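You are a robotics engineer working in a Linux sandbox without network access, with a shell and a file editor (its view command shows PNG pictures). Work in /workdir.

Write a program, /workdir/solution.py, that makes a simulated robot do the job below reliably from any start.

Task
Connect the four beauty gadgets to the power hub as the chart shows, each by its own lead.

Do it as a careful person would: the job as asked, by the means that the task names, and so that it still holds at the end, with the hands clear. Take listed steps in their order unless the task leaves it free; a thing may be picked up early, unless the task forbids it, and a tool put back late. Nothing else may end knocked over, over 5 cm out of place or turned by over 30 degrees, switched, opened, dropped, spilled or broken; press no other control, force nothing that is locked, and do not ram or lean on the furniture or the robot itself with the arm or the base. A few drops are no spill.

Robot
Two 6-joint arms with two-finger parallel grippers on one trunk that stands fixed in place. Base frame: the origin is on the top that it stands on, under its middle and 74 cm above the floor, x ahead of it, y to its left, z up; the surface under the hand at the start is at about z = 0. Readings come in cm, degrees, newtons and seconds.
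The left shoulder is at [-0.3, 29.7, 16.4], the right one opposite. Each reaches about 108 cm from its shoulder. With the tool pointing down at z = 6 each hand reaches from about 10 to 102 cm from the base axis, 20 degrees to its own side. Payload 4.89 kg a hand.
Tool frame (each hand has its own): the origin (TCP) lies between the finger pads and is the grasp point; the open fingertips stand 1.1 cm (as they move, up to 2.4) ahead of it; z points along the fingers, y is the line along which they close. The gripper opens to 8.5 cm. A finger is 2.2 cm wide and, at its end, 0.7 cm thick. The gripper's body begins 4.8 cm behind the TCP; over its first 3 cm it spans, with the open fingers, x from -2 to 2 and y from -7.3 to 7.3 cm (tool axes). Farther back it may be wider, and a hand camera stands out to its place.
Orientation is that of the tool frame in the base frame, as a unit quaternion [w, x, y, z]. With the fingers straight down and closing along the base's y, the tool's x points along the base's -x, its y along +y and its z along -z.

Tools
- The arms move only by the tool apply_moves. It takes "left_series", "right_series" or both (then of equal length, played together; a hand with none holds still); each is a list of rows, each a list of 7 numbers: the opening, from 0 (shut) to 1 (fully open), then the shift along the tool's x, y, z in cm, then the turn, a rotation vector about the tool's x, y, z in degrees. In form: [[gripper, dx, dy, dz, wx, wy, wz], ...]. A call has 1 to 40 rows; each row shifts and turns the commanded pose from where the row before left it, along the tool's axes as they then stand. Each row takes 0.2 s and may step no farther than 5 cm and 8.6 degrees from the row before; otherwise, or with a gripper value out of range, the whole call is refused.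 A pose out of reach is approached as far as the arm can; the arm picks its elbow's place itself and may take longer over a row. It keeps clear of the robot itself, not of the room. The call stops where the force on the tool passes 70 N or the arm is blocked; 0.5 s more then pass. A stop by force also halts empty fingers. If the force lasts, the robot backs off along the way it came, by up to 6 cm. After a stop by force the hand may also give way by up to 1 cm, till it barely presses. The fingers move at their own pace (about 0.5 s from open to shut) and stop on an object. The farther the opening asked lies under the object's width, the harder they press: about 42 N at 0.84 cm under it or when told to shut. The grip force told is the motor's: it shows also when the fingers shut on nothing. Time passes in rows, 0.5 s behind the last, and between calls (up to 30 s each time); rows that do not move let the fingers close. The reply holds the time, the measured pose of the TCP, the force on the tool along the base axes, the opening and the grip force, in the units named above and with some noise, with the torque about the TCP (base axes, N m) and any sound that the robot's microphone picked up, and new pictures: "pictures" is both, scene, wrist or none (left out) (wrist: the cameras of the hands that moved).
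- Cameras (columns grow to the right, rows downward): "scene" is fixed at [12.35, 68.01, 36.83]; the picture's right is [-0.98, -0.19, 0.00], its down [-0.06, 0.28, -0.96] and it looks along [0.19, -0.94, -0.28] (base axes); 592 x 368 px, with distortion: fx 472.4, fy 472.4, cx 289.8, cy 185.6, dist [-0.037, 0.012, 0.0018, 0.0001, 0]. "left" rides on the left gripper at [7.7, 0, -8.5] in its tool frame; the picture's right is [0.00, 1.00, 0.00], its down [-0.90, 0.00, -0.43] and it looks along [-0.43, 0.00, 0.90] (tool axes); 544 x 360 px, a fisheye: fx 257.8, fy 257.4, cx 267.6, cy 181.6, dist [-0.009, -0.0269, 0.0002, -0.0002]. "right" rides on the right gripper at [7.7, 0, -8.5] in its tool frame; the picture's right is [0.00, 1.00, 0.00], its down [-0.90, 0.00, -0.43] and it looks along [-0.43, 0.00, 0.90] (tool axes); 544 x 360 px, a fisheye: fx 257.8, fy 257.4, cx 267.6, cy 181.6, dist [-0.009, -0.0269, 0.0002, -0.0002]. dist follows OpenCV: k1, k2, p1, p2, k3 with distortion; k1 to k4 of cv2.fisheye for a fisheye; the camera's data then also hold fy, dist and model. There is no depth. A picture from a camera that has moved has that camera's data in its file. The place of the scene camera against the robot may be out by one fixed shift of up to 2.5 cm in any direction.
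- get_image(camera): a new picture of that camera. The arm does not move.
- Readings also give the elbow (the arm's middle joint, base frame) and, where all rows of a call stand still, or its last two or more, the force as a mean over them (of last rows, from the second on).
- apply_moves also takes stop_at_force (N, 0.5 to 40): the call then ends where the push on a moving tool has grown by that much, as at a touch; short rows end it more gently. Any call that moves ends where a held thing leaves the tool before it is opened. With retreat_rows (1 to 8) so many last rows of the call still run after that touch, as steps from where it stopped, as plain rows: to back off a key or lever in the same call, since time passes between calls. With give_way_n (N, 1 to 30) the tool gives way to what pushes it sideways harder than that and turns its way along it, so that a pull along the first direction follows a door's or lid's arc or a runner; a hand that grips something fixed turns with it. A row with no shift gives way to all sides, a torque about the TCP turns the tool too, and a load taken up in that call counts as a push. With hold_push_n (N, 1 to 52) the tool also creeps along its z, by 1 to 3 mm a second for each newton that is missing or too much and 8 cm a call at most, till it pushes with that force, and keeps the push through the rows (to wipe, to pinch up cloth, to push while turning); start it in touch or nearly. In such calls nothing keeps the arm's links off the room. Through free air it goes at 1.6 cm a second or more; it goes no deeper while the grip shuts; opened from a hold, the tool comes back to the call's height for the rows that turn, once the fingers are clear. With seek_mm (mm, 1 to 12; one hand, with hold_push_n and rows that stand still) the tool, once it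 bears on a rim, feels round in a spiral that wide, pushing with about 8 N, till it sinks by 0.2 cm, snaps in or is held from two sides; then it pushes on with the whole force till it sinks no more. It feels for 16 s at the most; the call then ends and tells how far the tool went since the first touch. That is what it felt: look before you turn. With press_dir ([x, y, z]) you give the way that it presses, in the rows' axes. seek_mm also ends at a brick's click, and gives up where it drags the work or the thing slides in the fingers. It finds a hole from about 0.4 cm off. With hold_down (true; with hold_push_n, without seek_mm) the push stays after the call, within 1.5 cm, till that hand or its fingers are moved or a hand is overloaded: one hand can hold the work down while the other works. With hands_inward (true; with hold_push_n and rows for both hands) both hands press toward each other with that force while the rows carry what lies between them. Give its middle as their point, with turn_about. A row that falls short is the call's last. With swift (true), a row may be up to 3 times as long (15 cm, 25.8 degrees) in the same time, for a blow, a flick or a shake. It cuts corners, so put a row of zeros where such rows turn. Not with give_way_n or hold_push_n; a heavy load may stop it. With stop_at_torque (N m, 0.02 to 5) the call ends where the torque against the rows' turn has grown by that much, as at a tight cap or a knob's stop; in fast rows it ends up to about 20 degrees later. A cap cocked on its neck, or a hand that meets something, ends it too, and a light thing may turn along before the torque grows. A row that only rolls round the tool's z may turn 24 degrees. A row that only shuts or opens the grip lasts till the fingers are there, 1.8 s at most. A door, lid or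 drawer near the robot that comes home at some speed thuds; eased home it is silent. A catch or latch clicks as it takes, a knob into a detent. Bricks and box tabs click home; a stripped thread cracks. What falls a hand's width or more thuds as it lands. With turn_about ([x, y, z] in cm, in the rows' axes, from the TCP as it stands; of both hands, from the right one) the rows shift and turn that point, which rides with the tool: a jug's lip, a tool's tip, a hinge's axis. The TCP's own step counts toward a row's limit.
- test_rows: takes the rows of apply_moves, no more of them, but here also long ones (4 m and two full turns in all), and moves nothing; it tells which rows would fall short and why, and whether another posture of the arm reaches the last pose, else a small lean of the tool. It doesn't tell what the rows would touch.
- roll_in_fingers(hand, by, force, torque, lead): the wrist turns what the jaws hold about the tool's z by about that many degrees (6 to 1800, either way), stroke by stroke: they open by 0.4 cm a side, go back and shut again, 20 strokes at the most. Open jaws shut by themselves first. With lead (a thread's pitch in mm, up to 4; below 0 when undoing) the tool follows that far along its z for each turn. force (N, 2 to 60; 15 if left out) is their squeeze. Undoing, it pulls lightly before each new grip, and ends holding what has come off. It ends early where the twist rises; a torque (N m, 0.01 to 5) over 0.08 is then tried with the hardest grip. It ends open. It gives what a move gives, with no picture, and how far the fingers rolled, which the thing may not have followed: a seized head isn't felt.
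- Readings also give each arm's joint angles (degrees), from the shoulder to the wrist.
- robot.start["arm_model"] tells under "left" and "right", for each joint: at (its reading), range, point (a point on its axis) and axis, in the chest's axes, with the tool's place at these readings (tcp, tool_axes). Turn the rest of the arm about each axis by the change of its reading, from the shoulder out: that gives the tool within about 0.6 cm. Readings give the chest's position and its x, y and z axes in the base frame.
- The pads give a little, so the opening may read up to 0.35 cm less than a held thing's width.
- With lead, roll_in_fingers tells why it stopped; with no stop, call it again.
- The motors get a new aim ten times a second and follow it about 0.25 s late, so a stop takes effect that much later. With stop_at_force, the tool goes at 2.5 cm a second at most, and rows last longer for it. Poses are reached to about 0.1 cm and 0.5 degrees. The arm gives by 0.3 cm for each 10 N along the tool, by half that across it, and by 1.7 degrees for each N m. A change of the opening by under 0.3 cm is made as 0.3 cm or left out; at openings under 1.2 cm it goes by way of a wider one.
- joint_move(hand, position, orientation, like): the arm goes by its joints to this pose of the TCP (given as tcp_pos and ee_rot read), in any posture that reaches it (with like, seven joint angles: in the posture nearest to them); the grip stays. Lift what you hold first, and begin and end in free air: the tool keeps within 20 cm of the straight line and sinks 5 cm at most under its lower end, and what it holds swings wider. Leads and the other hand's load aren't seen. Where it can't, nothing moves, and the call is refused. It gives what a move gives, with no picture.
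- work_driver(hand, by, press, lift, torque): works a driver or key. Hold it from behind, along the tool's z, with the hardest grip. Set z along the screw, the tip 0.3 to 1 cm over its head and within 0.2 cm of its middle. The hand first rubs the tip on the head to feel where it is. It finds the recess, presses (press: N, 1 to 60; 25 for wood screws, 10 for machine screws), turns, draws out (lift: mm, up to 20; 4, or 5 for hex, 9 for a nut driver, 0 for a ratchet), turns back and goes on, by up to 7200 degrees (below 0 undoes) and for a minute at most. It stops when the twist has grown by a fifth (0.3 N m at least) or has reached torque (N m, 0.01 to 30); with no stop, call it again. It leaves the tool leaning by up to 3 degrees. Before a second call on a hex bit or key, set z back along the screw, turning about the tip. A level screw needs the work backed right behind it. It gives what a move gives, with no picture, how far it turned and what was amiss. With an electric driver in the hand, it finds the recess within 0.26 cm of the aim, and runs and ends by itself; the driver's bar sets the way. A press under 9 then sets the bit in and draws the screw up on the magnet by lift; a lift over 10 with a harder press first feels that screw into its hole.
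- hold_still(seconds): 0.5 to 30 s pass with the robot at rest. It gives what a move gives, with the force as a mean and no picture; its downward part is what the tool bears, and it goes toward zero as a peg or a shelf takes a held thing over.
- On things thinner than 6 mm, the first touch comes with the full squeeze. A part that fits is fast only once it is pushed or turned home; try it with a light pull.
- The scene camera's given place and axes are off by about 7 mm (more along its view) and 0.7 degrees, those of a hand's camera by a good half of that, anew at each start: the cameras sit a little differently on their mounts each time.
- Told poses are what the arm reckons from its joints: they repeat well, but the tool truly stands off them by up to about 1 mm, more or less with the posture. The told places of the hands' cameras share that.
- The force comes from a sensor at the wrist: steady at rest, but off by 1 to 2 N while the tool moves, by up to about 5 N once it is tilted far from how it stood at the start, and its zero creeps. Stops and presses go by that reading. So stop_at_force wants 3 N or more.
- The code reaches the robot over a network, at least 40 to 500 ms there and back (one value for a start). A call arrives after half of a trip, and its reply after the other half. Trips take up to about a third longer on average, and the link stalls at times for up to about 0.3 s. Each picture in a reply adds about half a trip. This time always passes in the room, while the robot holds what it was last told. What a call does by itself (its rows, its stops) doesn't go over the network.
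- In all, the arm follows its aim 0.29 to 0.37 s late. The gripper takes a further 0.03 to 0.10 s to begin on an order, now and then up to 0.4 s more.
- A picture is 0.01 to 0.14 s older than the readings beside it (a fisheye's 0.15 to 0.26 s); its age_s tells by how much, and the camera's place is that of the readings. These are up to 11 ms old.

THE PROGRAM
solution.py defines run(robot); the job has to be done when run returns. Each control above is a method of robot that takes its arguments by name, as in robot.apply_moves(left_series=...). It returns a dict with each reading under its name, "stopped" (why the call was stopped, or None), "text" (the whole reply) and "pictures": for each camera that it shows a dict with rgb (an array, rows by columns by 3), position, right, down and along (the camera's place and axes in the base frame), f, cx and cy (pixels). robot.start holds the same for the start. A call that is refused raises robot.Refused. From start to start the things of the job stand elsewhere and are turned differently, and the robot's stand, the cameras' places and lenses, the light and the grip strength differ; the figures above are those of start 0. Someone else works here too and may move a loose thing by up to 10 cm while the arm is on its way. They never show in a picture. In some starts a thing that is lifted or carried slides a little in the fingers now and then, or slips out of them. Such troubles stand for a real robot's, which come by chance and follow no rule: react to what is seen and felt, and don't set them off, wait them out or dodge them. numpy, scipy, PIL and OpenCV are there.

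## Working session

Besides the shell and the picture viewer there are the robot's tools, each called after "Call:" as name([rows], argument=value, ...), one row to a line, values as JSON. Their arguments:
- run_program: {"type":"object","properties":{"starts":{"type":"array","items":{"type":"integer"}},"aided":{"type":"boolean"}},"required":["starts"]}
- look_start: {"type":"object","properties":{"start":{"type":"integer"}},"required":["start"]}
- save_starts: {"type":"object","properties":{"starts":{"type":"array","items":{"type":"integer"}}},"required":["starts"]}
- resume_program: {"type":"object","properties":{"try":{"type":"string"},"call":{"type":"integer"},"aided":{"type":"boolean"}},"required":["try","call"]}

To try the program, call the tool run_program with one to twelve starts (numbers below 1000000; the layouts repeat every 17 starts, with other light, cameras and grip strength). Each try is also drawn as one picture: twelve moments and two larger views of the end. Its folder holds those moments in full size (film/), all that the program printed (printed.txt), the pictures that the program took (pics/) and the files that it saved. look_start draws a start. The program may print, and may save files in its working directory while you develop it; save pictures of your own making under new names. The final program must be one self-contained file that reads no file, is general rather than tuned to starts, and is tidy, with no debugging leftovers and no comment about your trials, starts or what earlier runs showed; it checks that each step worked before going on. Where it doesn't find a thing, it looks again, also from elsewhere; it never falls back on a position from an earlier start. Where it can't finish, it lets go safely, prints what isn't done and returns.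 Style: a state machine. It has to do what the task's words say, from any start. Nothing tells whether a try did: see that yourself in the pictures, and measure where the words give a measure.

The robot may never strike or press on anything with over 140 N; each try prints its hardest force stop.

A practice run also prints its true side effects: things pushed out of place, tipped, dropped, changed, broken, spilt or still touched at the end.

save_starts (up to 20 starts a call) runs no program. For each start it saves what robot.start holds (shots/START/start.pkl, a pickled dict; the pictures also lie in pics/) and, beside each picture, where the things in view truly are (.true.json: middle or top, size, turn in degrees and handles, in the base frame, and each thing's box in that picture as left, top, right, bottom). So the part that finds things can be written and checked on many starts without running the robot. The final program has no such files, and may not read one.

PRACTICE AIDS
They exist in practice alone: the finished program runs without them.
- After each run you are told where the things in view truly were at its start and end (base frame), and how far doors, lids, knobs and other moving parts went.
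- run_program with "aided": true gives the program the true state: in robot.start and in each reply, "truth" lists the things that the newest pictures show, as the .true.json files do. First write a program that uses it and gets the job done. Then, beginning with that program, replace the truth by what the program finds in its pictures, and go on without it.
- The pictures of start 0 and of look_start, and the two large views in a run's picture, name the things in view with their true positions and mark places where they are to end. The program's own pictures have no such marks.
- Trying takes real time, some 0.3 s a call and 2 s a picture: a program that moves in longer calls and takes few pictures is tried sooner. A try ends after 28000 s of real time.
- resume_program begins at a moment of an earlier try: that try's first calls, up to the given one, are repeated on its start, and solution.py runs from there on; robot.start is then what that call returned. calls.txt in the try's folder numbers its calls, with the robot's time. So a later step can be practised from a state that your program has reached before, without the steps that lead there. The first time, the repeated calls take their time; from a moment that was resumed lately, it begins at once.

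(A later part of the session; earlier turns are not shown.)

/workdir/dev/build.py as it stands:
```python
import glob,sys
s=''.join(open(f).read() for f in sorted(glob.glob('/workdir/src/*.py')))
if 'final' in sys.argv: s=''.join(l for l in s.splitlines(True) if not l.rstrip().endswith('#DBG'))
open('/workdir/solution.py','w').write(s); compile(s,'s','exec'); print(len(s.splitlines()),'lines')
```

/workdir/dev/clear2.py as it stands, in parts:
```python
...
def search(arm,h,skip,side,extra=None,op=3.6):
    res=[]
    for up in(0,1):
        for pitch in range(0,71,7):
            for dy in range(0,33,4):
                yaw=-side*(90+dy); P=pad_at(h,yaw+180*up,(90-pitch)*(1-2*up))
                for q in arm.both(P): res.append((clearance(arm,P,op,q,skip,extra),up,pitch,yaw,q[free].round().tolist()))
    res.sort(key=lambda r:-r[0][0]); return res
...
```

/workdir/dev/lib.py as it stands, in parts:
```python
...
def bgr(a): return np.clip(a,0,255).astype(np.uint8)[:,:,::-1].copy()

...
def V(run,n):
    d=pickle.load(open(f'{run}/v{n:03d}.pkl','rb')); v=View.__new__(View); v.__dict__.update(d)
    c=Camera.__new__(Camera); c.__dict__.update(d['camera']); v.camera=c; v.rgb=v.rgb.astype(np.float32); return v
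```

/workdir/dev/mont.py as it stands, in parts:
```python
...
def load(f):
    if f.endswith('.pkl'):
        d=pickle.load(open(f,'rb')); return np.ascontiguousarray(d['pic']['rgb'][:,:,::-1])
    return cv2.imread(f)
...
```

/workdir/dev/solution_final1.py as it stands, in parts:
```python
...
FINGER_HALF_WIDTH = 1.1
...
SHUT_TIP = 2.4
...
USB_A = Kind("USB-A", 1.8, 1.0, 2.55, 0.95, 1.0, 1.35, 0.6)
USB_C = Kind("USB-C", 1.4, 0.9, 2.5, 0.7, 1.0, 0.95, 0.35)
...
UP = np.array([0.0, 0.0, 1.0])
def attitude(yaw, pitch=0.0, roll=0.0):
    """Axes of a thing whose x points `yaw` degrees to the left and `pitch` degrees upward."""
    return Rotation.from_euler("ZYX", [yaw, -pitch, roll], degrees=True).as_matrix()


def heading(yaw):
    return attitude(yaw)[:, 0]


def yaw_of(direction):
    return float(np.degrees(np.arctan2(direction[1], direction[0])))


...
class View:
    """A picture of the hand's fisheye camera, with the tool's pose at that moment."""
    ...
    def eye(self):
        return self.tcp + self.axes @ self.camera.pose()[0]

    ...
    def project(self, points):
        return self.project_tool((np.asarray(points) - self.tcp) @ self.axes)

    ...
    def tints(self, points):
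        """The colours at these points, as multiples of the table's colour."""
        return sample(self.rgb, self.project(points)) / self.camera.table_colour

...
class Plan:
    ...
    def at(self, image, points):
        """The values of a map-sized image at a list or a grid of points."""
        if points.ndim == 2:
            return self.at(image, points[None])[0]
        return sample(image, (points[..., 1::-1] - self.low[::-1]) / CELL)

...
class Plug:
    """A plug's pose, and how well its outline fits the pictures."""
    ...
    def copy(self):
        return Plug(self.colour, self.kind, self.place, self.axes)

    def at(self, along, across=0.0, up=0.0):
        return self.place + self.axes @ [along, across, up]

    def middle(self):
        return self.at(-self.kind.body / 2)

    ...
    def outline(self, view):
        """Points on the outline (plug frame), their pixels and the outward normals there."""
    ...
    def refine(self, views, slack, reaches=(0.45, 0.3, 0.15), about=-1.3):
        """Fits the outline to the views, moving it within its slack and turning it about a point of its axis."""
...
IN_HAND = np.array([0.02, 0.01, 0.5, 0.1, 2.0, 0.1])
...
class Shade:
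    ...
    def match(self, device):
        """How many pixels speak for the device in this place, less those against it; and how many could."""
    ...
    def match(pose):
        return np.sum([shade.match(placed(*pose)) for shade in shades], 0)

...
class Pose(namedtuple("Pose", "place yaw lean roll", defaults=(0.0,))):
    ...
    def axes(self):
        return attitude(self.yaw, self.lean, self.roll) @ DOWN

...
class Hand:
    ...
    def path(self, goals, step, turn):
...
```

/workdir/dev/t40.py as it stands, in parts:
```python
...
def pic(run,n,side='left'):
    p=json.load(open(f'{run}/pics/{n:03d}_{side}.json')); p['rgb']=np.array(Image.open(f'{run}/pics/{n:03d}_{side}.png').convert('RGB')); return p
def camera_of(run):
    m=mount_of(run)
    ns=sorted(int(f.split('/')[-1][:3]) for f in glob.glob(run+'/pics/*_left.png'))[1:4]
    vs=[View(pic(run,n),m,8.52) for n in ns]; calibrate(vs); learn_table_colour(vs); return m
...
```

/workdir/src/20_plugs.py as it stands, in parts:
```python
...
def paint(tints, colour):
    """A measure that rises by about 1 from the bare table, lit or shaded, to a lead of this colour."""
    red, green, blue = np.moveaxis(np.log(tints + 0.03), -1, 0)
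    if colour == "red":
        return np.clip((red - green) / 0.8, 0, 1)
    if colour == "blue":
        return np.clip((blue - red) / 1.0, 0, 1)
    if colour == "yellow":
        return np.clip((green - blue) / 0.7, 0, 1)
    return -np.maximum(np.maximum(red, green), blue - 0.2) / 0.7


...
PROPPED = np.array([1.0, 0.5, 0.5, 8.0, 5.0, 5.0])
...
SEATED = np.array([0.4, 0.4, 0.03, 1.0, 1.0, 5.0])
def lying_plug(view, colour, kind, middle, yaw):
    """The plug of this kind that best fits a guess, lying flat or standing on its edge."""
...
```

View /tmp/z.png

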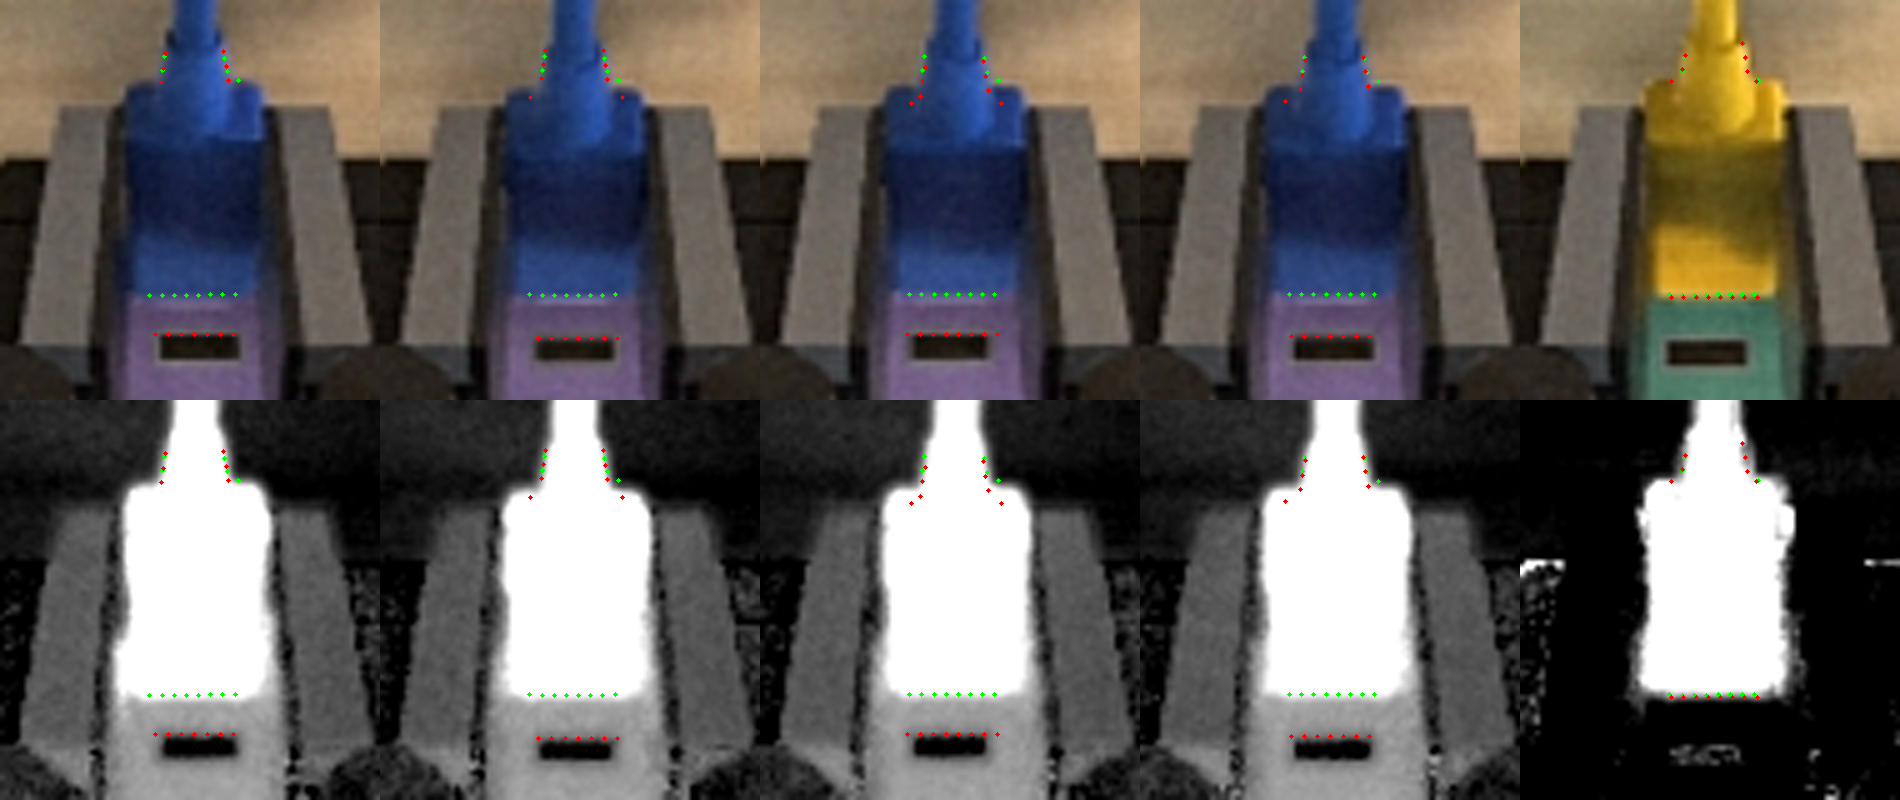

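```bash
cd /workdir; cat > dev/t41.py <<'E'
__name__='x'
exec(open('/workdir/dev/t40.py').read())
old_paint=paint
def new_paint(tints,colour):
    if colour!='blue': return old_paint(tints,colour)
    red, green, blue = np.moveaxis(np.log(tints + 0.03), -1, 0)
    return np.clip(np.minimum(blue - red, 2.5 * (green - red) + 0.25), 0, 1)
import os
def align_views(run):
    m=camera_of(run)
    for f in sorted(glob.glob(run+'/pics/*_left.json'))[4:]:
        p=json.load(open(f))
        if 10.6<p['position'][2]<12.4 and abs(p['along'][2]+0.76)<0.12 and abs(p['along'][1])<0.1:
            n=int(f.split('/')[-1][:3]); yield n,View(pic(run,n),m,1.37)
rows=[]
for run in sorted(glob.glob('/workdir/runs/03[02]_start*')+glob.glob('/workdir/runs/02[4-9]_start*')):
    try: vs=list(align_views(run))
    except Exception as e: print(run,e); continue
    for n,v in vs:
        tips=v.tcp+v.axes[:,2]*SHUT_TIP
        yaw=yaw_of(-v.axes[:,0])
        front=tips+heading(yaw)*1.45; front[2]=tips[2]-(0.13+FINGER_HALF_WIDTH*np.sin(np.radians(15)))+0.45
        th=Plug('blue',USB_C,front,attitude(yaw)); th.in_hand=True
        P=lambda p: v.tints(np.array([[p]]))[0,0]
        if old_paint(P(th.at(-2.5,0,0.3)),'blue')<0.8: continue
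        face=P(th.at(1.8,0,1.0)); l=np.log(face+0.03)
        kind=USB_C if l[2]-l[1]>0.38 else USB_A
        th=Plug('blue',kind,front+UP*(kind.height-0.9)/2,attitude(yaw))
        out=[]
        for paint in (old_paint,new_paint):
            p=th.copy(); p.in_hand=True; p.refine([v],IN_HAND,(0.6,0.35,0.2))
            out+= [round(p.at(0.7)[2]-th.at(0.7)[2],2),round(p.fit,2)]
        tops=[np.log(P(th.at(a,0,kind.height/2))+0.03) for a in (-0.2,-1.3)]
        print(run[14:],n,kind.name,'old',*out[:2],'new',*out[2:],'| face b-r %.2f g-r %.2f'%(l[2]-l[0],l[1]-l[0]),'| plug g-r',*['%.2f'%(t[1]-t[0]) for t in tops], '<<<' if abs(out[0])>0.25 else '', '!!!' if abs(out[2])>0.25 else '')
E
python3 dev/t41.py > /tmp/t41.txt; wc -l /tmp/t41.txt; grep -c USB-C /tmp/t41.txt; grep USB-C /tmp/t41.txt | cut -c1-130 | head -90; echo; grep USB-A /tmp/t41.txt | awk '{d=$5-$8; if (d>0.04||d<-0.04||$0~/[<!]/) print}'
```

```text
64 /tmp/t41.txt
34
024_start36 515 USB-C old -0.07 0.91 new -0.07 0.91 | face b-r 0.57 g-r -0.01 | plug g-r 0.23 0.34  
024_start46 464 USB-C old 0.5 0.77 new 0.44 0.87 | face b-r 0.53 g-r -0.05 | plug g-r 0.60 0.46 <<< !!!
024_start47 273 USB-C old 0.03 0.98 new 0.03 0.98 | face b-r 0.52 g-r -0.05 | plug g-r 0.52 0.43  
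024_start50 281 USB-C old -0.0 0.92 new -0.01 0.92 | face b-r 0.57 g-r -0.02 | plug g-r 0.45 0.36  
030_start103 250 USB-C old 0.04 0.85 new 0.04 0.84 | face b-r 0.55 g-r -0.04 | plug g-r 0.47 0.43  
030_start104 373 USB-C old 0.13 0.94 new 0.13 0.94 | face b-r 0.51 g-r -0.05 | plug g-r 0.53 0.36  
030_start106 365 USB-C old 0.07 0.92 new 0.07 0.92 | face b-r 0.61 g-r -0.00 | plug g-r 0.56 0.45  
030_start107 300 USB-C old -0.01 0.92 new -0.01 0.92 | face b-r 0.53 g-r -0.05 | plug g-r 0.37 0.36  
030_start108 275 USB-C old 0.05 0.95 new 0.05 0.96 | face b-r 0.53 g-r -0.05 | plug g-r 0.46 0.55  
030_start109 296 USB-C old -0.02 0.91 new -0.02 0.91 | face b-r 0.59 g-r -0.02 | plug g-r 0.43 0.46  
030_start113 564 USB-C old 0.15 0.77 new 0.15 0.76 | face b-r 0.54 g-r -0.04 | plug g-r 0.54 0.43  
030_start114 358 USB-C old 0.15 0.85 new 0.15 0.84 | face b-r 0.47 g-r -0.04 | plug g-r 0.57 0.41  
030_start116 191 USB-C old 0.13 0.96 new 0.13 0.96 | face b-r 0.52 g-r -0.05 | plug g-r 0.62 0.41  
030_start46 382 USB-C old -0.06 0.95 new -0.06 0.95 | face b-r 0.49 g-r -0.06 | plug g-r 0.34 0.52  
032_start102 301 USB-C old -0.06 0.94 new -0.06 0.94 | face b-r 0.58 g-r -0.02 | plug g-r 0.45 0.47  
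032_start105 314 USB-C old 0.0 0.95 new 0.0 0.95 | face b-r 0.52 g-r -0.05 | plug g-r 0.47 0.39  
032_start110 330 USB-C old 0.06 0.9 new 0.06 0.9 | face b-r 0.51 g-r -0.07 | plug g-r 0.52 0.36  
032_start111 294 USB-C old 0.13 0.81 new 0.13 0.8 | face b-r 0.56 g-r -0.02 | plug g-r 0.53 0.43  
032_start112 321 USB-C old 0.73 0.74 new 0.04 0.93 | face b-r 0.64 g-r 0.01 | plug g-r 0.59 0.38 <<< 
032_start112 341 USB-C old 0.65 0.7 new 0.03 0.88 | face b-r 0.63 g-r 0.01 | plug g-r 0.54 0.32 <<< 
032_start112 361 USB-C old 0.83 0.6 new 0.06 0.85 | face b-r 0.63 g-r 0.01 | plug g-r 0.55 0.37 <<< 
032_start112 381 USB-C old 0.83 0.58 new 0.07 0.88 | face b-r 0.65 g-r 0.01 | plug g-r 0.53 0.33 <<< 
032_start112 401 USB-C old 0.8 0.67 new 0.05 0.88 | face b-r 0.63 g-r -0.02 | plug g-r 0.56 0.39 <<< 
032_start112 421 USB-C old 0.7 0.63 new 0.06 0.87 | face b-r 0.63 g-r 0.01 | plug g-r 0.54 0.31 <<< 
032_start112 441 USB-C old 0.66 0.75 new 0.05 0.88 | face b-r 0.63 g-r 0.02 | plug g-r 0.52 0.40 <<< 
032_start112 448 USB-C old 0.1 0.91 new 0.1 0.93 | face b-r 0.62 g-r -0.00 | plug g-r 0.52 0.32  
032_start112 475 USB-C old 0.73 0.69 new 0.05 0.76 | face b-r 0.62 g-r -0.02 | plug g-r 0.50 0.35 <<< 
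032_start115 255 USB-C old -0.01 0.84 new -0.0 0.86 | face b-r 0.56 g-r -0.03 | plug g-r 0.40 0.45  
032_start117 296 USB-C old -0.13 0.9 new -0.13 0.9 | face b-r 0.56 g-r -0.01 | plug g-r 0.23 0.45  
032_start118 279 USB-C old 0.09 0.91 new 0.09 0.91 | face b-r 0.48 g-r -0.05 | plug g-r 0.60 0.41  
032_start121 380 USB-C old 0.01 0.82 new 0.01 0.82 | face b-r 0.43 g-r -0.07 | plug g-r 0.35 0.55  
032_start123 342 USB-C old 0.02 0.94 new 0.02 0.95 | face b-r 0.48 g-r -0.06 | plug g-r 0.58 0.35  
032_start130 301 USB-C old -0.1 0.89 new -0.11 0.89 | face b-r 0.42 g-r -0.11 | plug g-r 0.17 0.39  
032_start131 333 USB-C old -0.14 0.96 new -0.14 0.96 | face b-r 0.53 g-r -0.04 | plug g-r 0.21 0.54  

024_start36 495 USB-A old 0.31 0.93 new 0.31 0.93 | face b-r 0.39 g-r 0.14 | plug g-r 0.50 0.37 <<< !!!
030_start106 325 USB-A old 0.77 0.49 new 0.87 0.42 | face b-r 0.47 g-r 0.17 | plug g-r 0.60 0.66 <<< !!!
030_start113 584 USB-A old -0.28 0.43 new -0.29 0.43 | face b-r 0.37 g-r 0.12 | plug g-r 0.31 0.44 <<< !!!
032_start102 260 USB-A old 0.77 0.43 new 0.77 0.42 | face b-r 0.45 g-r 0.16 | plug g-r 0.57 0.47 <<< !!!
032_start110 362 USB-A old 0.32 0.85 new 0.32 0.85 | face b-r 0.37 g-r 0.12 | plug g-r 0.53 0.45 <<< !!!
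032_start117 261 USB-A old 0.36 0.88 new 0.36 0.88 | face b-r 0.41 g-r 0.15 | plug g-r 0.48 0.47 <<< !!!
032_start118 240 USB-A old 0.61 0.74 new 0.6 0.71 | face b-r 0.41 g-r 0.11 | plug g-r 0.56 0.53 <<< !!!
```

```bash
cd /workdir; cat > dev/t42.py <<'E'
__name__='x'
exec(open('/workdir/dev/t40.py').read())
old_paint=paint
def paint(tints,colour):
    if colour!='blue': return old_paint(tints,colour)
    red, green, blue = np.moveaxis(np.log(tints + 0.03), -1, 0)
    return np.clip(np.minimum(blue - red, 2.5 * (green - red) + 0.25), 0, 1)
tiles=[]
for run,n in [('030_start106',325),('032_start102',260),('032_start118',240),('032_start117',261),('032_start110',362),('030_start113',584)]:
    run='/workdir/runs/'+run; m=camera_of(run); v=View(pic(run,n),m,1.77); col='blue'
    tips=v.tcp+v.axes[:,2]*SHUT_TIP
    yaw=yaw_of(-v.axes[:,0])
    front=tips+heading(yaw)*1.45; front[2]=tips[2]-(0.13+FINGER_HALF_WIDTH*np.sin(np.radians(15)))+0.5
    thought=Plug(col,USB_A,front,attitude(yaw))
    plug=thought.copy(); plug.in_hand=True; thought.in_hand=True
    plug.refine([v],IN_HAND,(0.6,0.35,0.2))
    S=4; c=v.project(thought.middle()).astype(int); x0,y0=c[0]-38,c[1]-50
    im=cv2.resize(bgr(v.rgb*1.5)[y0:y0+100,x0:x0+76],None,fx=S,fy=S,interpolation=cv2.INTER_CUBIC)
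    pt=cv2.resize(bgr(np.repeat(paint(v.rgb/m.table_colour,col)[...,None]*255,3,2))[y0:y0+100,x0:x0+76],None,fx=S,fy=S,interpolation=cv2.INTER_CUBIC)
    for P,c in ((thought,(0,255,0)),(plug,(0,0,255))):
        for q in P.outline(v)[1]:
            for I in (im,pt): cv2.circle(I,(int((q[0]-x0+.5)*S),int((q[1]-y0+.5)*S)),2,c,-1)
    tiles.append(np.vstack([im,pt]))
cv2.imwrite('/tmp/z.png',np.hstack(tiles))
E
python3 dev/t42.py; grep -h "align" runs/030_start*/log.txt | awk '{ if ($8>0.2) print }'; grep -n -A6 -B3 "align" runs/030_start106/log.txt | tail -40 | cut -c1-200
```

```text
[62] align w 1.82 mid 0.54 tip 0.56 pitch 0.52 fit 0.75 port [43.92, -16.58] [1.39, 0.14] 0.0
[78] align w 1.84 mid 1.06 tip 0.71 pitch -8.99 fit 0.65 port [43.19, -6.64] [0.59, -0.05] 0.6
[96] align w 1.8 mid -0.05 tip 0.31 pitch -6.81 fit 0.41 port [37.65, -16.74] [-0.06, 0.01] 0.95
[81] align w 1.79 mid 0.21 tip 0.23 pitch -11.68 fit 0.93 port [42.65, -6.67] [-0.01, -0.01] 0.95
59:[53] align w 1.12 mid 0.09 tip 0.07 pitch -0.56 fit 0.94 port [42.59, -10.23] [-0.0, 0.02] 0.97
60-[53]   push 0 0.14/8 0.43/11 0.55/15 0.90/17! 0.98/19! [0.04, 0.02] [2.0, 1.0]
61-[53] == black plug at [31.0, 10.0] try 2
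62-[55] plug barrel [31.93, 11.7, 0.68] ypr [47.0, 1.0, -0.0] fit 0.96 way 0.0
63-[55] grasp - width 1.15 raised 0.11 the black lead in the nail drill
64:[56] align w 1.15 mid 0.04 tip 0.03 pitch 0.08 fit 0.92 port [42.47, 5.24] [0.11, -0.03] 0.97
65-[56]   push 0 0.21/7 0.51/9 0.58/15 0.98/16! 1.10/17! [-0.0, -0.03] [0.0, 2.0]
66-[60] seen yel[40]A(37,-14,-19)C(35,-20,-19) blu[40]A(26,26,-8)C(25,19,15)
67-[60] == yellow plug at [37.0, -14.0] try 1
68-[62] plug USB-A [38.6, -14.41, 0.57] ypr [-21.0, -0.0, -6.0] fit 0.86 way 2.0
69-[62] grasp - width 1.79 raised 0.06 the yellow lead in port 4 of the power hub
70:[63] align w 1.79 mid 0.06 tip 0.04 pitch -2.54 fit 0.92 port [42.64, -13.79] [0.03, 0.04] 0.95
71-[63]   push 0 0.10/6 0.28/10 0.63/13 0.78/16! 0.78/20! [-0.03, 0.05] [2.0, 2.0]
72-[63] == yellow plug at [35.0, -20.0] try 2
73-[65] plug USB-C [36.33, -20.75, 0.52] ypr [-18.0, -0.0, -7.0] fit 0.89 way 0.0
74-[65] grasp - width 1.41 raised 0.06 the yellow lead in the brush washer
75:[66] align w 1.41 mid 0.07 tip 0.09 pitch 0.53 fit 0.79 port [42.57, -32.95] [0.11, -0.01] 0.96
76-[66]   push 0 -0.02/9 0.20/13 0.34/17 0.63/19! 0.63/23! [-0.0, 0.03] [1.0, 0.0]
77-[70] seen blu[40]A(26,26,-7)C(25,19,15)
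78-[71] == move blue for blue handle [10.0, 21.0] moves 3
79-[71] cord 90 198 [10.05, 22.17, 2.6] 74 15 w 0.19
80-[71] lay at [35.0, -23.0] 0 w 0.19
81-[75] seen blu[39]A(28,-21,-13)C(30,-26,16)
82-[75] == blue plug at [28.0, -21.0] try 1
83-[77] plug USB-A [29.61, -21.4, 0.65] ypr [-14.0, -3.0, 44.0] fit 0.74 way 3.0
84-[77] grasp - width 1.84 raised 0.08 the blue lead in port 2 of the power hub
85:[78] align w 1.84 mid 1.06 tip 0.71 pitch -8.99 fit 0.65 port [43.19, -6.64] [0.59, -0.05] 0.6
86-[78] PUT DOWN [29.79, -12.0, 2.92] on edge False
87-[82] seen blu[38]A(32,-12,0)C(30,-26,-41)
88-[82] == blue plug at [32.0, -12.0] try 2
89-[84] plug USB-A [33.09, -12.02, 0.45] ypr [-2.0, 4.0, -1.0] fit 0.88 way 0.0
90-[84] grasp - width 1.79 raised 0.04 the blue lead in port 2 of the power hub
91:[85] align w 1.79 mid -0.0 tip 0.09 pitch -2.38 fit 0.95 port [42.54, -6.58] [-0.06, 0.01] 0.95
92-[85]   push 0 0.22/5 0.38/11 0.49/17 0.94/15! 0.94/19! [0.03, 0.06] [1.0, 2.0]
93-[85] == blue plug at [30.0, -26.0] try 3
94-[87] plug USB-C [31.26, -26.38, 0.52] ypr [-46.0, 1.0, -5.0] fit 0.86 way 0.0
95-[87] grasp - width 1.41 raised 0.1 the blue lead in the wax warmer
96:[88] align w 1.41 mid 0.1 tip 0.07 pitch -0.76 fit 0.9 port [42.43, -22.33] [0.11, -0.05] 0.97
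97-[88]   push 0 0.20/7 0.44/10 0.78/12! 0.78/16! [-0.06, 0.0] [1.0, 1.0]
98-[92] seen
```

View /tmp/z.png

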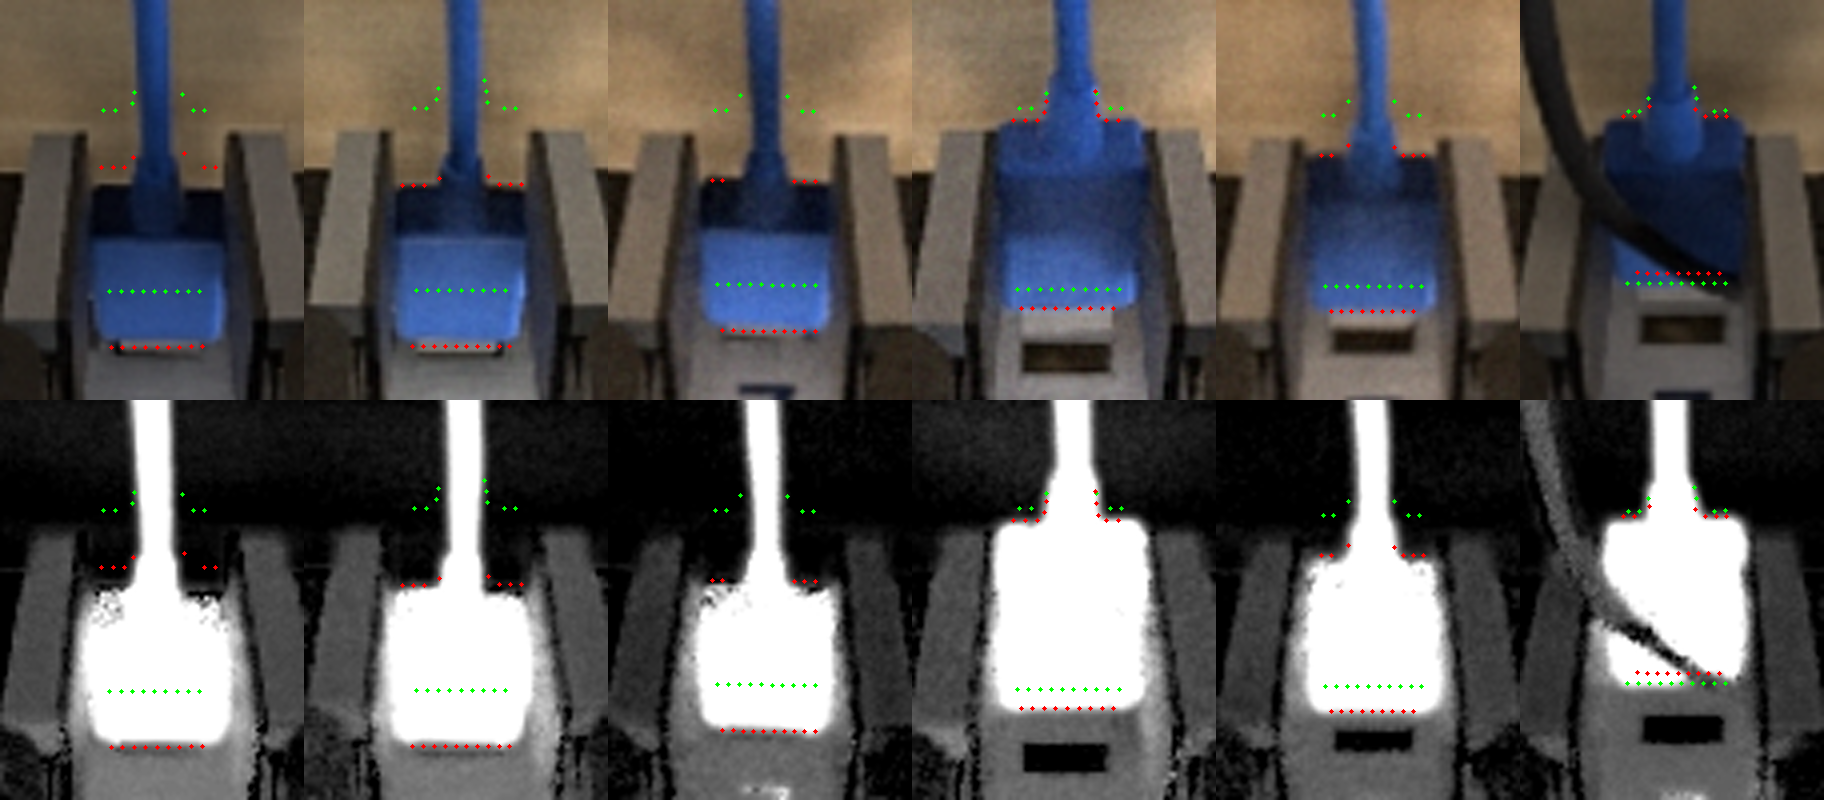

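```bash
cd /workdir; python3 - <<'E'
p='src/20_plugs.py'; s=open(p).read()
old='''    """A measure that rises by about 1 from the bare table, lit or shaded, to a lead of this colour."""'''
new='''    """A measure that rises by about 1 from the table or a device's face, lit or shaded, to a lead of this colour."""'''
assert old in s; s=s.replace(old,new)
old='''        return np.clip((blue - red) / 1.0, 0, 1)'''
new='''        return np.clip(np.minimum(blue - red, 2.5 * (green - red) + 0.25), 0, 1)'''
assert old in s; s=s.replace(old,new)
open(p,'w').write(s)
E
cat > dev/t43.py <<'E'
exec(open('/workdir/dev/lib.py').read())
new_paint=paint
def old_paint(tints,colour):
    red, green, blue = np.moveaxis(np.log(tints + 0.03), -1, 0)
    return np.clip(blue - red, 0, 1)
D=[]
for run in sorted(glob.glob('/workdir/runs/030_start*')):
    L=open(run+'/log.txt').read().splitlines()
    for i,l in enumerate(L):
        m=re.match(r'\[(\d+)\] plug (USB-.) (\[.*?\]) ypr (\[.*?\])',l)
        if m and 'blue plug' in L[i-1]:
            n=int(m.group(1)); kind=USB_A if m.group(2)=='USB-A' else USB_C; pl=np.array(eval(m.group(3))); y=eval(m.group(4))[0]
            vs=[V(run,n-1),V(run,n)]; out=[]
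            for paint in (old_paint,new_paint):
                p=lying_plug(vs[0],'blue',kind,pl-heading(y)*1.25+[0.1,-0.1,0],y+4); f0=p.fit; p.refine(vs,PROPPED); out.append((p,f0))
            (a,fa),(b,fb)=out
            print(run[-8:],n,kind.name,'dpos',np.linalg.norm(a.place-b.place).round(3),'dyaw %.1f'%(a.yaw()-b.yaw()),'fit %.2f %.2f | %.2f %.2f'%(fa,fb,a.fit,b.fit))
    n=len(glob.glob(run+'/v*.pkl'))
    row=[re.search(r'wax warmer \((\[.*?\])',l) for l in L]; row=[r for r in row if r]
    w=np.array(eval(row[-1].group(1)))
    for k in range(n-3,n+1):
        v=V(run,k)
        if abs(v.eye()[1]-w[1])<10:
            o=[]
            for paint in (old_paint,new_paint):
                p=Plug('blue',USB_C,w,attitude(0)).refine([v],SEATED); o+=[round(p.fit,2),(p.place-w).round(2)[:2]]
            print('    seated',*o)
E
python3 dev/t43.py
```

```text
start103 58 USB-C dpos 0.001 dyaw 0.0 fit 0.88 0.88 | 0.84 0.84
start103 61 USB-A dpos 0.002 dyaw -0.1 fit 0.51 0.51 | 0.89 0.89
start103 68 USB-A dpos 0.002 dyaw 0.0 fit 0.84 0.84 | 0.83 0.83
    seated 0.89 [0.05 0.05] 0.89 [0.04 0.05]
    seated 0.9 [0.03 0.01] 0.89 [0.02 0.01]
start104 80 USB-A dpos 0.0 dyaw 0.0 fit 0.81 0.81 | 0.76 0.76
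start104 83 USB-C dpos 0.0 dyaw 0.0 fit 0.82 0.82 | 0.75 0.75
    seated 0.9 [-0.07  0.1 ] 0.9 [-0.07  0.1 ]
start106 77 USB-A dpos 0.0 dyaw 0.0 fit 0.82 0.82 | 0.74 0.74
start106 84 USB-A dpos 0.0 dyaw 0.0 fit 0.88 0.88 | 0.87 0.87
start106 87 USB-C dpos 0.0 dyaw 0.0 fit 0.84 0.84 | 0.86 0.86
    seated 0.89 [ 0.16 -0.08] 0.88 [ 0.15 -0.07]
start107 68 USB-A dpos 0.001 dyaw 0.0 fit 0.85 0.85 | 0.84 0.84
start107 71 USB-C dpos 0.002 dyaw 0.0 fit 0.89 0.89 | 0.81 0.81
    seated 0.92 [-0.05  0.03] 0.92 [-0.05  0.03]
start108 62 USB-A dpos 0.005 dyaw -0.1 fit 0.85 0.85 | 0.84 0.84
start108 65 USB-C dpos 0.001 dyaw 0.0 fit 0.88 0.88 | 0.80 0.80
    seated 0.94 [-0.03  0.07] 0.94 [-0.04  0.08]
start109 64 USB-A dpos 0.0 dyaw -0.0 fit 0.81 0.81 | 0.81 0.81
start109 67 USB-C dpos 0.0 dyaw 0.0 fit 0.85 0.85 | 0.81 0.81
    seated 0.85 [0.11 0.03] 0.86 [0.1  0.03]
start113 92 USB-C dpos 0.002 dyaw -0.0 fit 0.89 0.89 | 0.84 0.84
start113 95 USB-A dpos 0.006 dyaw 0.0 fit 0.79 0.79 | 0.77 0.76
    seated 0.92 [0.09 0.  ] 0.92 [0.09 0.01]
    seated 0.78 [0.13 0.02] 0.77 [0.12 0.04]
start114 80 USB-A dpos 0.0 dyaw 0.0 fit 0.89 0.89 | 0.71 0.71
start114 83 USB-C dpos 0.001 dyaw 0.0 fit 0.87 0.87 | 0.84 0.84
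    seated 0.94 [ 0.18 -0.04] 0.94 [ 0.17 -0.04]
start116 42 USB-A dpos 0.0 dyaw 0.0 fit 0.85 0.85 | 0.78 0.78
start116 45 USB-C dpos 0.0 dyaw 0.0 fit 0.89 0.89 | 0.83 0.83
    seated 0.93 [0.08 0.02] 0.93 [0.07 0.02]
_start46 82 USB-A dpos 0.0 dyaw 0.0 fit 0.91 0.91 | 0.88 0.88
_start46 85 USB-C dpos 0.0 dyaw -0.0 fit 0.88 0.88 | 0.83 0.83
    seated 0.95 [0.02 0.01] 0.95 [0.01 0.02]
```

```bash
cd /workdir; python3 dev/build.py final; diff dev/solution_final1.py solution.py; cp solution.py dev/solution_final2.py; ls runs | sed 's/.*start//' | sort -n | uniq | tr '\n' ' '; echo; ls shots | sort -n | tr '\n' ' '; awk 'length>120' solution.py | wc -l; df -h /workdir | tail -1
```

```text
1655 lines
278c278
<     """A measure that rises by about 1 from the bare table, lit or shaded, to a lead of this colour."""
---
>     """A measure that rises by about 1 from the table or a device's face, lit or shaded, to a lead of this colour."""
283c283
<         return np.clip((blue - red) / 1.0, 0, 1)
---
>         return np.clip(np.minimum(blue - red, 2.5 * (green - red) + 0.25), 0, 1)
0 1 2 3 4 5 6 7 8 11 12 17 18 19 20 21 22 23 24 25 26 27 28 29 30 31 35 36 38 43 44 46 47 48 49 50 53 55 63 102 103 104 105 106 107 108 109 110 111 112 113 114 115 116 117 118 121 123 130 131 
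0 1 2 3 4 5 6 7 8 9 10 11 12 13 14 15 16 0
/dev/vda        252G  7.2G   74G   9% /
```

Call:
run_program(starts=[112,205,209,210,211,218])

```text
start 112: the program ran to its end; ended at 660 s after 273 calls; force stops 0; side effects: none; picture: runs/033_start112/film.png
truly, at the start (base frame, cm): red lead middle [26.3, -6.7, 0.2]; red plug middle [37.0, -9.3, 0.6], turned -86.0 degrees; red plug middle [36.6, -2.6, 0.6], turned -86.0 degrees; blue lead middle [24.9, 22.9, 0.2]; blue plug middle [35.6, 20.2, 0.5], turned -122.0 degrees; blue plug middle [31.9, 14.5, 0.5], turned -122.0 degrees; black lead middle [23.1, -23.5, 0.2]; black plug middle [31.2, -31.4, 0.6], turned -121.0 degrees; black plug middle [33.7, -25.3, 0.6], turned -117.0 degrees; yellow lead middle [25.2, -13.4, 0.4]; yellow plug middle [36.5, -13.1, 0.5], turned -96.0 degrees; yellow plug middle [34.3, -18.4, 0.5], turned -103.0 degrees; lit mirror middle [47.5, 15.8, 10.5], turned -90.0 degrees; nail drill middle [47.5, 5.2, 9.4], turned -90.0 degrees; brush washer middle [47.5, -33.0, 7.1], turned -90.0 degrees; power hub middle [47.5, -8.5, 3.1], turned -90.0 degrees
truly, at the end (base frame, cm): red lead middle [31.7, 6.2, 1.4]; red plug middle [41.2, -3.0, 3.0], turned -91.0 degrees; red plug middle [41.2, 15.8, 2.9], turned -90.0 degrees; blue lead middle [31.3, -14.5, 1.6]; blue plug middle [41.2, -6.7, 3.0], turned -89.0 degrees; blue plug middle [41.1, -22.4, 3.0], turned -90.0 degrees; black lead middle [31.3, -2.6, 1.4]; black plug middle [41.3, -10.2, 3.0], turned -90.0 degrees; yellow lead middle [31.8, -23.4, 1.5]; yellow plug middle [41.2, -13.9, 3.0], turned -89.0 degrees; yellow plug middle [41.1, -33.0, 3.0], turned -90.0 degrees; lit mirror middle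 [47.6, 15.8, 10.5], turned -90.0 degrees; nail drill middle [47.6, 5.2, 9.4], turned -90.0 degrees; purple pyjama top middle [52.8, 34.7, 4.4], its own corners (two of the hem, then the upper outer ends) [[62.2, 35.5, 0.4], [51.8, 32.9, 0.2], [60.9, 47.6, 1.2], [59.7, 28.8, 0.1]], the middle of its top edge [41.8, 37.9, 0.4], 12% lying open; power hub middle [47.6, -8.4, 3.1], turned -90.0 degrees

start 205: the program ran to its end; ended at 636 s after 257 calls; force stops 0; side effects: none; picture: runs/033_start205/film.png
truly, at the start (base frame, cm): red lead middle [24.6, -6.0, 0.2]; red plug middle [33.0, -13.1, 0.6], turned -112.0 degrees; red plug middle [35.6, -6.9, 0.6], turned -112.0 degrees; blue lead middle [22.7, 7.1, 0.2]; blue plug middle [33.0, 10.8, 0.5], turned -88.0 degrees; blue plug middle [33.1, 4.0, 0.5], turned -88.0 degrees; black lead middle [24.8, -35.8, 0.2]; black plug middle [31.9, -44.3, 0.6], turned -122.0 degrees; black plug middle [35.6, -38.5, 0.6], turned -122.0 degrees; yellow lead middle [26.5, -23.0, 0.2]; yellow plug middle [37.5, -24.3, 0.5], turned -115.0 degrees; yellow plug middle [34.5, -30.4, 0.5], turned -115.0 degrees; brush washer middle [47.5, -43.0, 7.1], turned -90.0 degrees; wax warmer middle [47.5, -32.4, 6.3], turned -90.0 degrees; nail drill middle [47.5, -4.8, 9.4], turned -90.0 degrees; lit mirror middle [47.5, 5.8, 10.5], turned -90.0 degrees
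truly, at the end (base frame, cm): red lead middle [31.7, -3.7, 1.4]; red plug middle [41.3, -13.1, 3.0], turned -91.0 degrees; red plug middle [41.3, 5.8, 2.9], turned -90.0 degrees; blue lead middle [31.6, -24.3, 2.1]; blue plug middle [41.2, -16.7, 2.9], turned -90.0 degrees; blue plug middle [41.1, -32.4, 3.0], turned -91.0 degrees; black lead middle [31.5, -13.0, 1.6]; black plug middle [41.3, -20.3, 3.0], turned -90.0 degrees; black plug middle [41.3, -4.8, 3.0], turned -90.0 degrees; yellow lead middle [31.8, -33.4, 1.5]; yellow plug middle [41.3, -23.9, 3.0], turned -90.0 degrees; yellow plug middle [41.1, -43.0, 3.0], turned -90.0 degrees; power hub middle [47.6, -18.5, 3.1], turned -90.0 degrees; nail drill middle [47.6, -4.8, 9.4], turned -90.0 degrees; wax warmer middle [47.6, -32.4, 6.3], turned -90.0 degrees; lit mirror middle [47.6, 5.8, 10.5], turned -90.0 degrees

start 209: the program ran to its end; ended at 588 s after 250 calls; force stops 0; side effects: none; picture: runs/033_start209/film.png
truly, at the start (base frame, cm): red lead middle [24.8, -1.1, 0.2]; red plug middle [34.4, -6.4, 0.6], turned -101.0 degrees; red plug middle [35.7, 0.3, 0.6], turned -101.0 degrees; blue lead middle [15.5, 4.3, 0.3]; blue plug middle [26.7, 7.1, 0.5], turned -94.0 degrees; blue plug middle [25.2, -0.2, 0.5], turned -92.0 degrees; black lead middle [21.3, -24.3, 0.3]; black plug middle [30.7, -30.7, 0.6], turned -109.0 degrees; black plug middle [31.9, -24.0, 0.6], turned -107.0 degrees; yellow lead middle [19.6, -16.8, 0.3]; yellow plug middle [30.1, -12.2, 0.5], turned -82.0 degrees; yellow plug middle [29.7, -18.6, 0.5], turned -79.0 degrees; nail drill middle [47.5, 5.2, 9.4], turned -90.0 degrees; brush washer middle [47.5, -33.0, 7.1], turned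 -90.0 degrees; lit mirror middle [47.5, 15.8, 10.5], turned -90.0 degrees; power hub middle [47.5, -8.5, 3.1], turned -90.0 degrees
truly, at the end (base frame, cm): red lead middle [31.8, 6.3, 1.4]; red plug middle [41.3, -3.1, 3.0], turned -90.0 degrees; red plug middle [41.3, 15.8, 3.0], turned -90.0 degrees; blue lead middle [31.7, -14.0, 2.3]; blue plug middle [41.2, -6.7, 2.9], turned -90.0 degrees; blue plug middle [41.1, -22.4, 3.1], turned -90.0 degrees; black lead middle [31.3, -2.6, 1.4]; black plug middle [41.3, -10.3, 3.0], turned -91.0 degrees; black plug middle [41.3, 5.2, 3.0], turned -90.0 degrees; yellow lead middle [31.8, -23.2, 1.5]; yellow plug middle [41.2, -14.0, 3.0], turned -90.0 degrees; yellow plug middle [41.1, -33.0, 3.0], turned -90.0 degrees; lit mirror middle [47.6, 15.8, 10.5], turned -90.0 degrees; nail drill middle [47.6, 5.2, 9.4], turned -90.0 degrees; purple pyjama top middle [52.8, 34.7, 4.4], its own corners (two of the hem, then the upper outer ends) [[62.2, 35.5, 0.4], [51.8, 32.9, 0.2], [60.9, 47.6, 1.2], [59.7, 28.8, 0.1]], the middle of its top edge [41.8, 37.9, 0.4], 12% lying open; power hub middle [47.6, -8.5, 3.1], turned -90.0 degrees

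start 210: the program ran to its end; ended at 629 s after 273 calls; force stops 0; side effects: none; picture: runs/033_start210/film.png
truly, at the start (base frame, cm): red lead middle [21.2, -2.8, 0.2]; red plug middle [31.3, -7.3, 0.6], turned -96.0 degrees; red plug middle [32.0, -0.5, 0.6], turned -96.0 degrees; blue lead middle [26.7, 19.9, 0.2]; blue plug middle [37.7, 21.3, 0.5], turned -101.0 degrees; blue plug middle [36.3, 14.6, 0.5], turned -101.0 degrees; black lead middle [23.2, -34.4, 0.2]; black plug middle [34.2, -33.4, 0.6], turned -67.0 degrees; black plug middle [31.5, -27.2, 0.6], turned -67.0 degrees; yellow lead middle [21.9, -15.0, 0.2]; yellow plug middle [33.0, -15.4, 0.5], turned -110.0 degrees; yellow plug middle [30.5, -21.7, 0.5], turned -110.0 degrees; brush washer middle [47.5, -33.0, 7.1], turned -90.0 degrees; wax warmer middle [47.5, -22.4, 6.3], turned -90.0 degrees; nail drill middle [47.5, 5.2, 9.4], turned -90.0 degrees; lit mirror middle [47.5, 15.8, 10.5], turned -90.0 degrees
truly, at the end (base frame, cm): red lead middle [33.9, 4.2, 3.0]; red plug middle [41.3, -3.1, 3.0], turned -90.0 degrees; red plug middle [41.0, 15.3, 3.0], turned -83.0 degrees; blue lead middle [31.3, -14.4, 1.7]; blue plug middle [41.2, -6.7, 3.0], turned -90.0 degrees; blue plug middle [41.1, -22.4, 3.0], turned -90.0 degrees; black lead middle [31.4, -2.4, 1.3]; black plug middle [41.3, -10.3, 3.0], turned -91.0 degrees; yellow lead middle [31.8, -23.4, 1.5]; yellow plug middle [41.2, -13.9, 3.0], turned -89.0 degrees; yellow plug middle [41.1, -33.0, 3.0], turned -90.0 degrees; lit mirror middle [47.4, 15.7, 10.5], turned -87.0 degrees; nail drill middle [47.6, 5.2, 9.4], turned -90.0 degrees; purple pyjama top middle [52.8, 34.8, 4.4],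 its own corners (two of the hem, then the upper outer ends) [[62.2, 35.6, 0.4], [51.8, 32.9, 0.2], [60.9, 47.6, 1.2], [59.7, 28.8, 0.1]], the middle of its top edge [41.8, 37.9, 0.4], 12% lying open; power hub middle [47.6, -8.5, 3.1], turned -90.0 degrees

start 211: the program ran to its end; ended at 631 s after 262 calls; force stops 0; side effects: none; picture: runs/033_start211/film.png
truly, at the start (base frame, cm): red lead middle [23.8, -6.5, 0.2]; red plug middle [34.7, -8.2, 0.6], turned -81.0 degrees; red plug middle [33.7, -1.5, 0.6], turned -81.0 degrees; blue lead middle [25.1, 5.5, 0.2]; blue plug middle [32.6, 13.6, 0.5], turned -61.0 degrees; blue plug middle [35.8, 7.5, 0.5], turned -61.0 degrees; black lead middle [26.9, -26.2, 0.3]; black plug middle [34.7, -34.0, 0.6], turned -117.0 degrees; black plug middle [37.8, -28.1, 0.6], turned -118.0 degrees; yellow lead middle [24.9, -22.0, 0.3]; yellow plug middle [33.5, -15.0, 0.5], turned -70.0 degrees; yellow plug middle [35.8, -21.4, 0.5], turned -70.0 degrees; brush washer middle [47.5, -33.0, 7.1], turned -90.0 degrees; lit mirror middle [47.5, 15.8, 10.5], turned -90.0 degrees; nail drill middle [47.5, 5.2, 9.4], turned -90.0 degrees; wax warmer middle [47.5, -22.4, 6.3], turned -90.0 degrees
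truly, at the end (base frame, cm): red lead middle [31.7, 6.4, 1.3]; red plug middle [41.2, -3.1, 2.9], turned -91.0 degrees; red plug middle [41.3, 15.8, 2.9], turned -90.0 degrees; blue lead middle [31.8, -14.2, 2.4]; blue plug middle [41.2, -6.7, 2.9], turned -90.0 degrees; blue plug middle [41.1, -22.4, 3.0], turned -90.0 degrees; black lead middle [31.4, -2.7, 1.4]; black plug middle [41.3, -10.3, 3.0], turned -90.0 degrees; black plug middle [41.2, 5.2, 3.0], turned -91.0 degrees; yellow lead middle [31.8, -23.4, 1.5]; yellow plug middle [41.2, -13.9, 3.0], turned -90.0 degrees; yellow plug middle [41.1, -33.0, 3.0], turned -90.0 degrees; lit mirror middle [47.6, 15.8, 10.5], turned -90.0 degrees; nail drill middle [47.6, 5.2, 9.4], turned -90.0 degrees; purple pyjama top middle [52.8, 34.7, 4.4], its own corners (two of the hem, then the upper outer ends) [[62.2, 35.5, 0.4], [51.8, 32.9, 0.2], [60.9, 47.6, 1.2], [59.7, 28.8, 0.1]], the middle of its top edge [41.8, 37.9, 0.4], 12% lying open; power hub middle [47.6, -8.5, 3.1], turned -90.0 degrees

start 218: the program ran to its end; ended at 510 s after 224 calls; force stops 0; side effects: none; picture: runs/033_start218/film.png
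truly, at the start (base frame, cm): red lead middle [24.6, 3.9, 0.2]; red plug middle [34.6, -0.8, 0.6], turned -97.0 degrees; red plug middle [35.4, 6.0, 0.6], turned -97.0 degrees; blue lead middle [19.8, 12.9, 0.2]; blue plug middle [29.6, 18.0, 0.5], turned -80.0 degrees; blue plug middle [30.6, 11.3, 0.5], turned -80.0 degrees; black lead middle [14.1, -24.1, 0.3]; black plug middle [24.7, -27.3, 0.6], turned -89.0 degrees; black plug middle [24.5, -20.5, 0.6], turned -89.0 degrees; yellow lead middle [26.5, -18.9, 0.2]; yellow plug middle [37.1, -15.8, 0.5], turned -92.0 degrees; yellow plug middle [36.8, -22.6, 0.5], turned -92.0 degrees; lit mirror middle [47.5, 15.8, 10.5], turned -90.0 degrees; brush washer middle [47.5, -33.0, 7.1], turned -90.0 degrees; nail drill middle [47.5, 5.2, 9.4], turned -90.0 degrees; wax warmer middle [47.5, -22.4, 6.3], turned -90.0 degrees
truly, at the end (base frame, cm): red lead middle [31.7, 6.3, 1.4]; red plug middle [41.2, -3.0, 3.0], turned -90.0 degrees; red plug middle [41.2, 15.8, 2.9], turned -89.0 degrees; blue lead middle [31.3, -14.4, 1.4]; blue plug middle [41.2, -6.7, 3.0], turned -89.0 degrees; blue plug middle [41.1, -22.4, 3.0], turned -90.0 degrees; black lead middle [31.4, -2.7, 1.7]; black plug middle [41.3, -10.3, 3.0], turned -90.0 degrees; black plug middle [41.3, 5.2, 2.9], turned -90.0 degrees; yellow lead middle [31.8, -23.4, 1.5]; yellow plug middle [41.2, -13.9, 3.0], turned -89.0 degrees; yellow plug middle [41.1, -33.0, 3.0], turned -90.0 degrees; power hub middle [47.6, -8.5, 3.1], turned -90.0 degrees; nail drill middle [47.6, 5.2, 9.4], turned -90.0 degrees; wax warmer middle [47.6, -22.4, 6.3], turned -90.0 degrees; lit mirror middle [47.6, 15.8, 10.5], turned -90.0 degrees
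```

```bash
cd /workdir; cat runs/033_*/printed.txt; cat > dev/sheet.py <<'E'
import sys,glob,os
from PIL import Image,ImageDraw
run=sys.argv[1]; fs=sorted(glob.glob(f'/workdir/runs/{run}/pics/*_left.png'))
W,H,n,per=272,180,7,49
for k in range(0,len(fs),per):
    part=fs[k:k+per]
    m=Image.new('RGB',(W*n,H*((len(part)+n-1)//n)))
    for i,f in enumerate(part):
        im=Image.open(f).convert('RGB').resize((W,H),Image.LANCZOS); ImageDraw.Draw(im).text((2,2),os.path.basename(f)[:3],fill='yellow')
        m.paste(im,((i%n)*W,(i//n)*H))
    m.save(f'/tmp/sheet_{k//per}.png')
m=Image.new('RGB',(1088,720))
for i,f in enumerate(fs[-4:]): m.paste(Image.open(f).convert('RGB').resize((544,360)),((i%2)*544,(i//2)*360))
m.resize((1632,1080),Image.LANCZOS).save('/tmp/last.png')
E
python3 dev/sheet.py 033_start210
```

```text
(no output)
```

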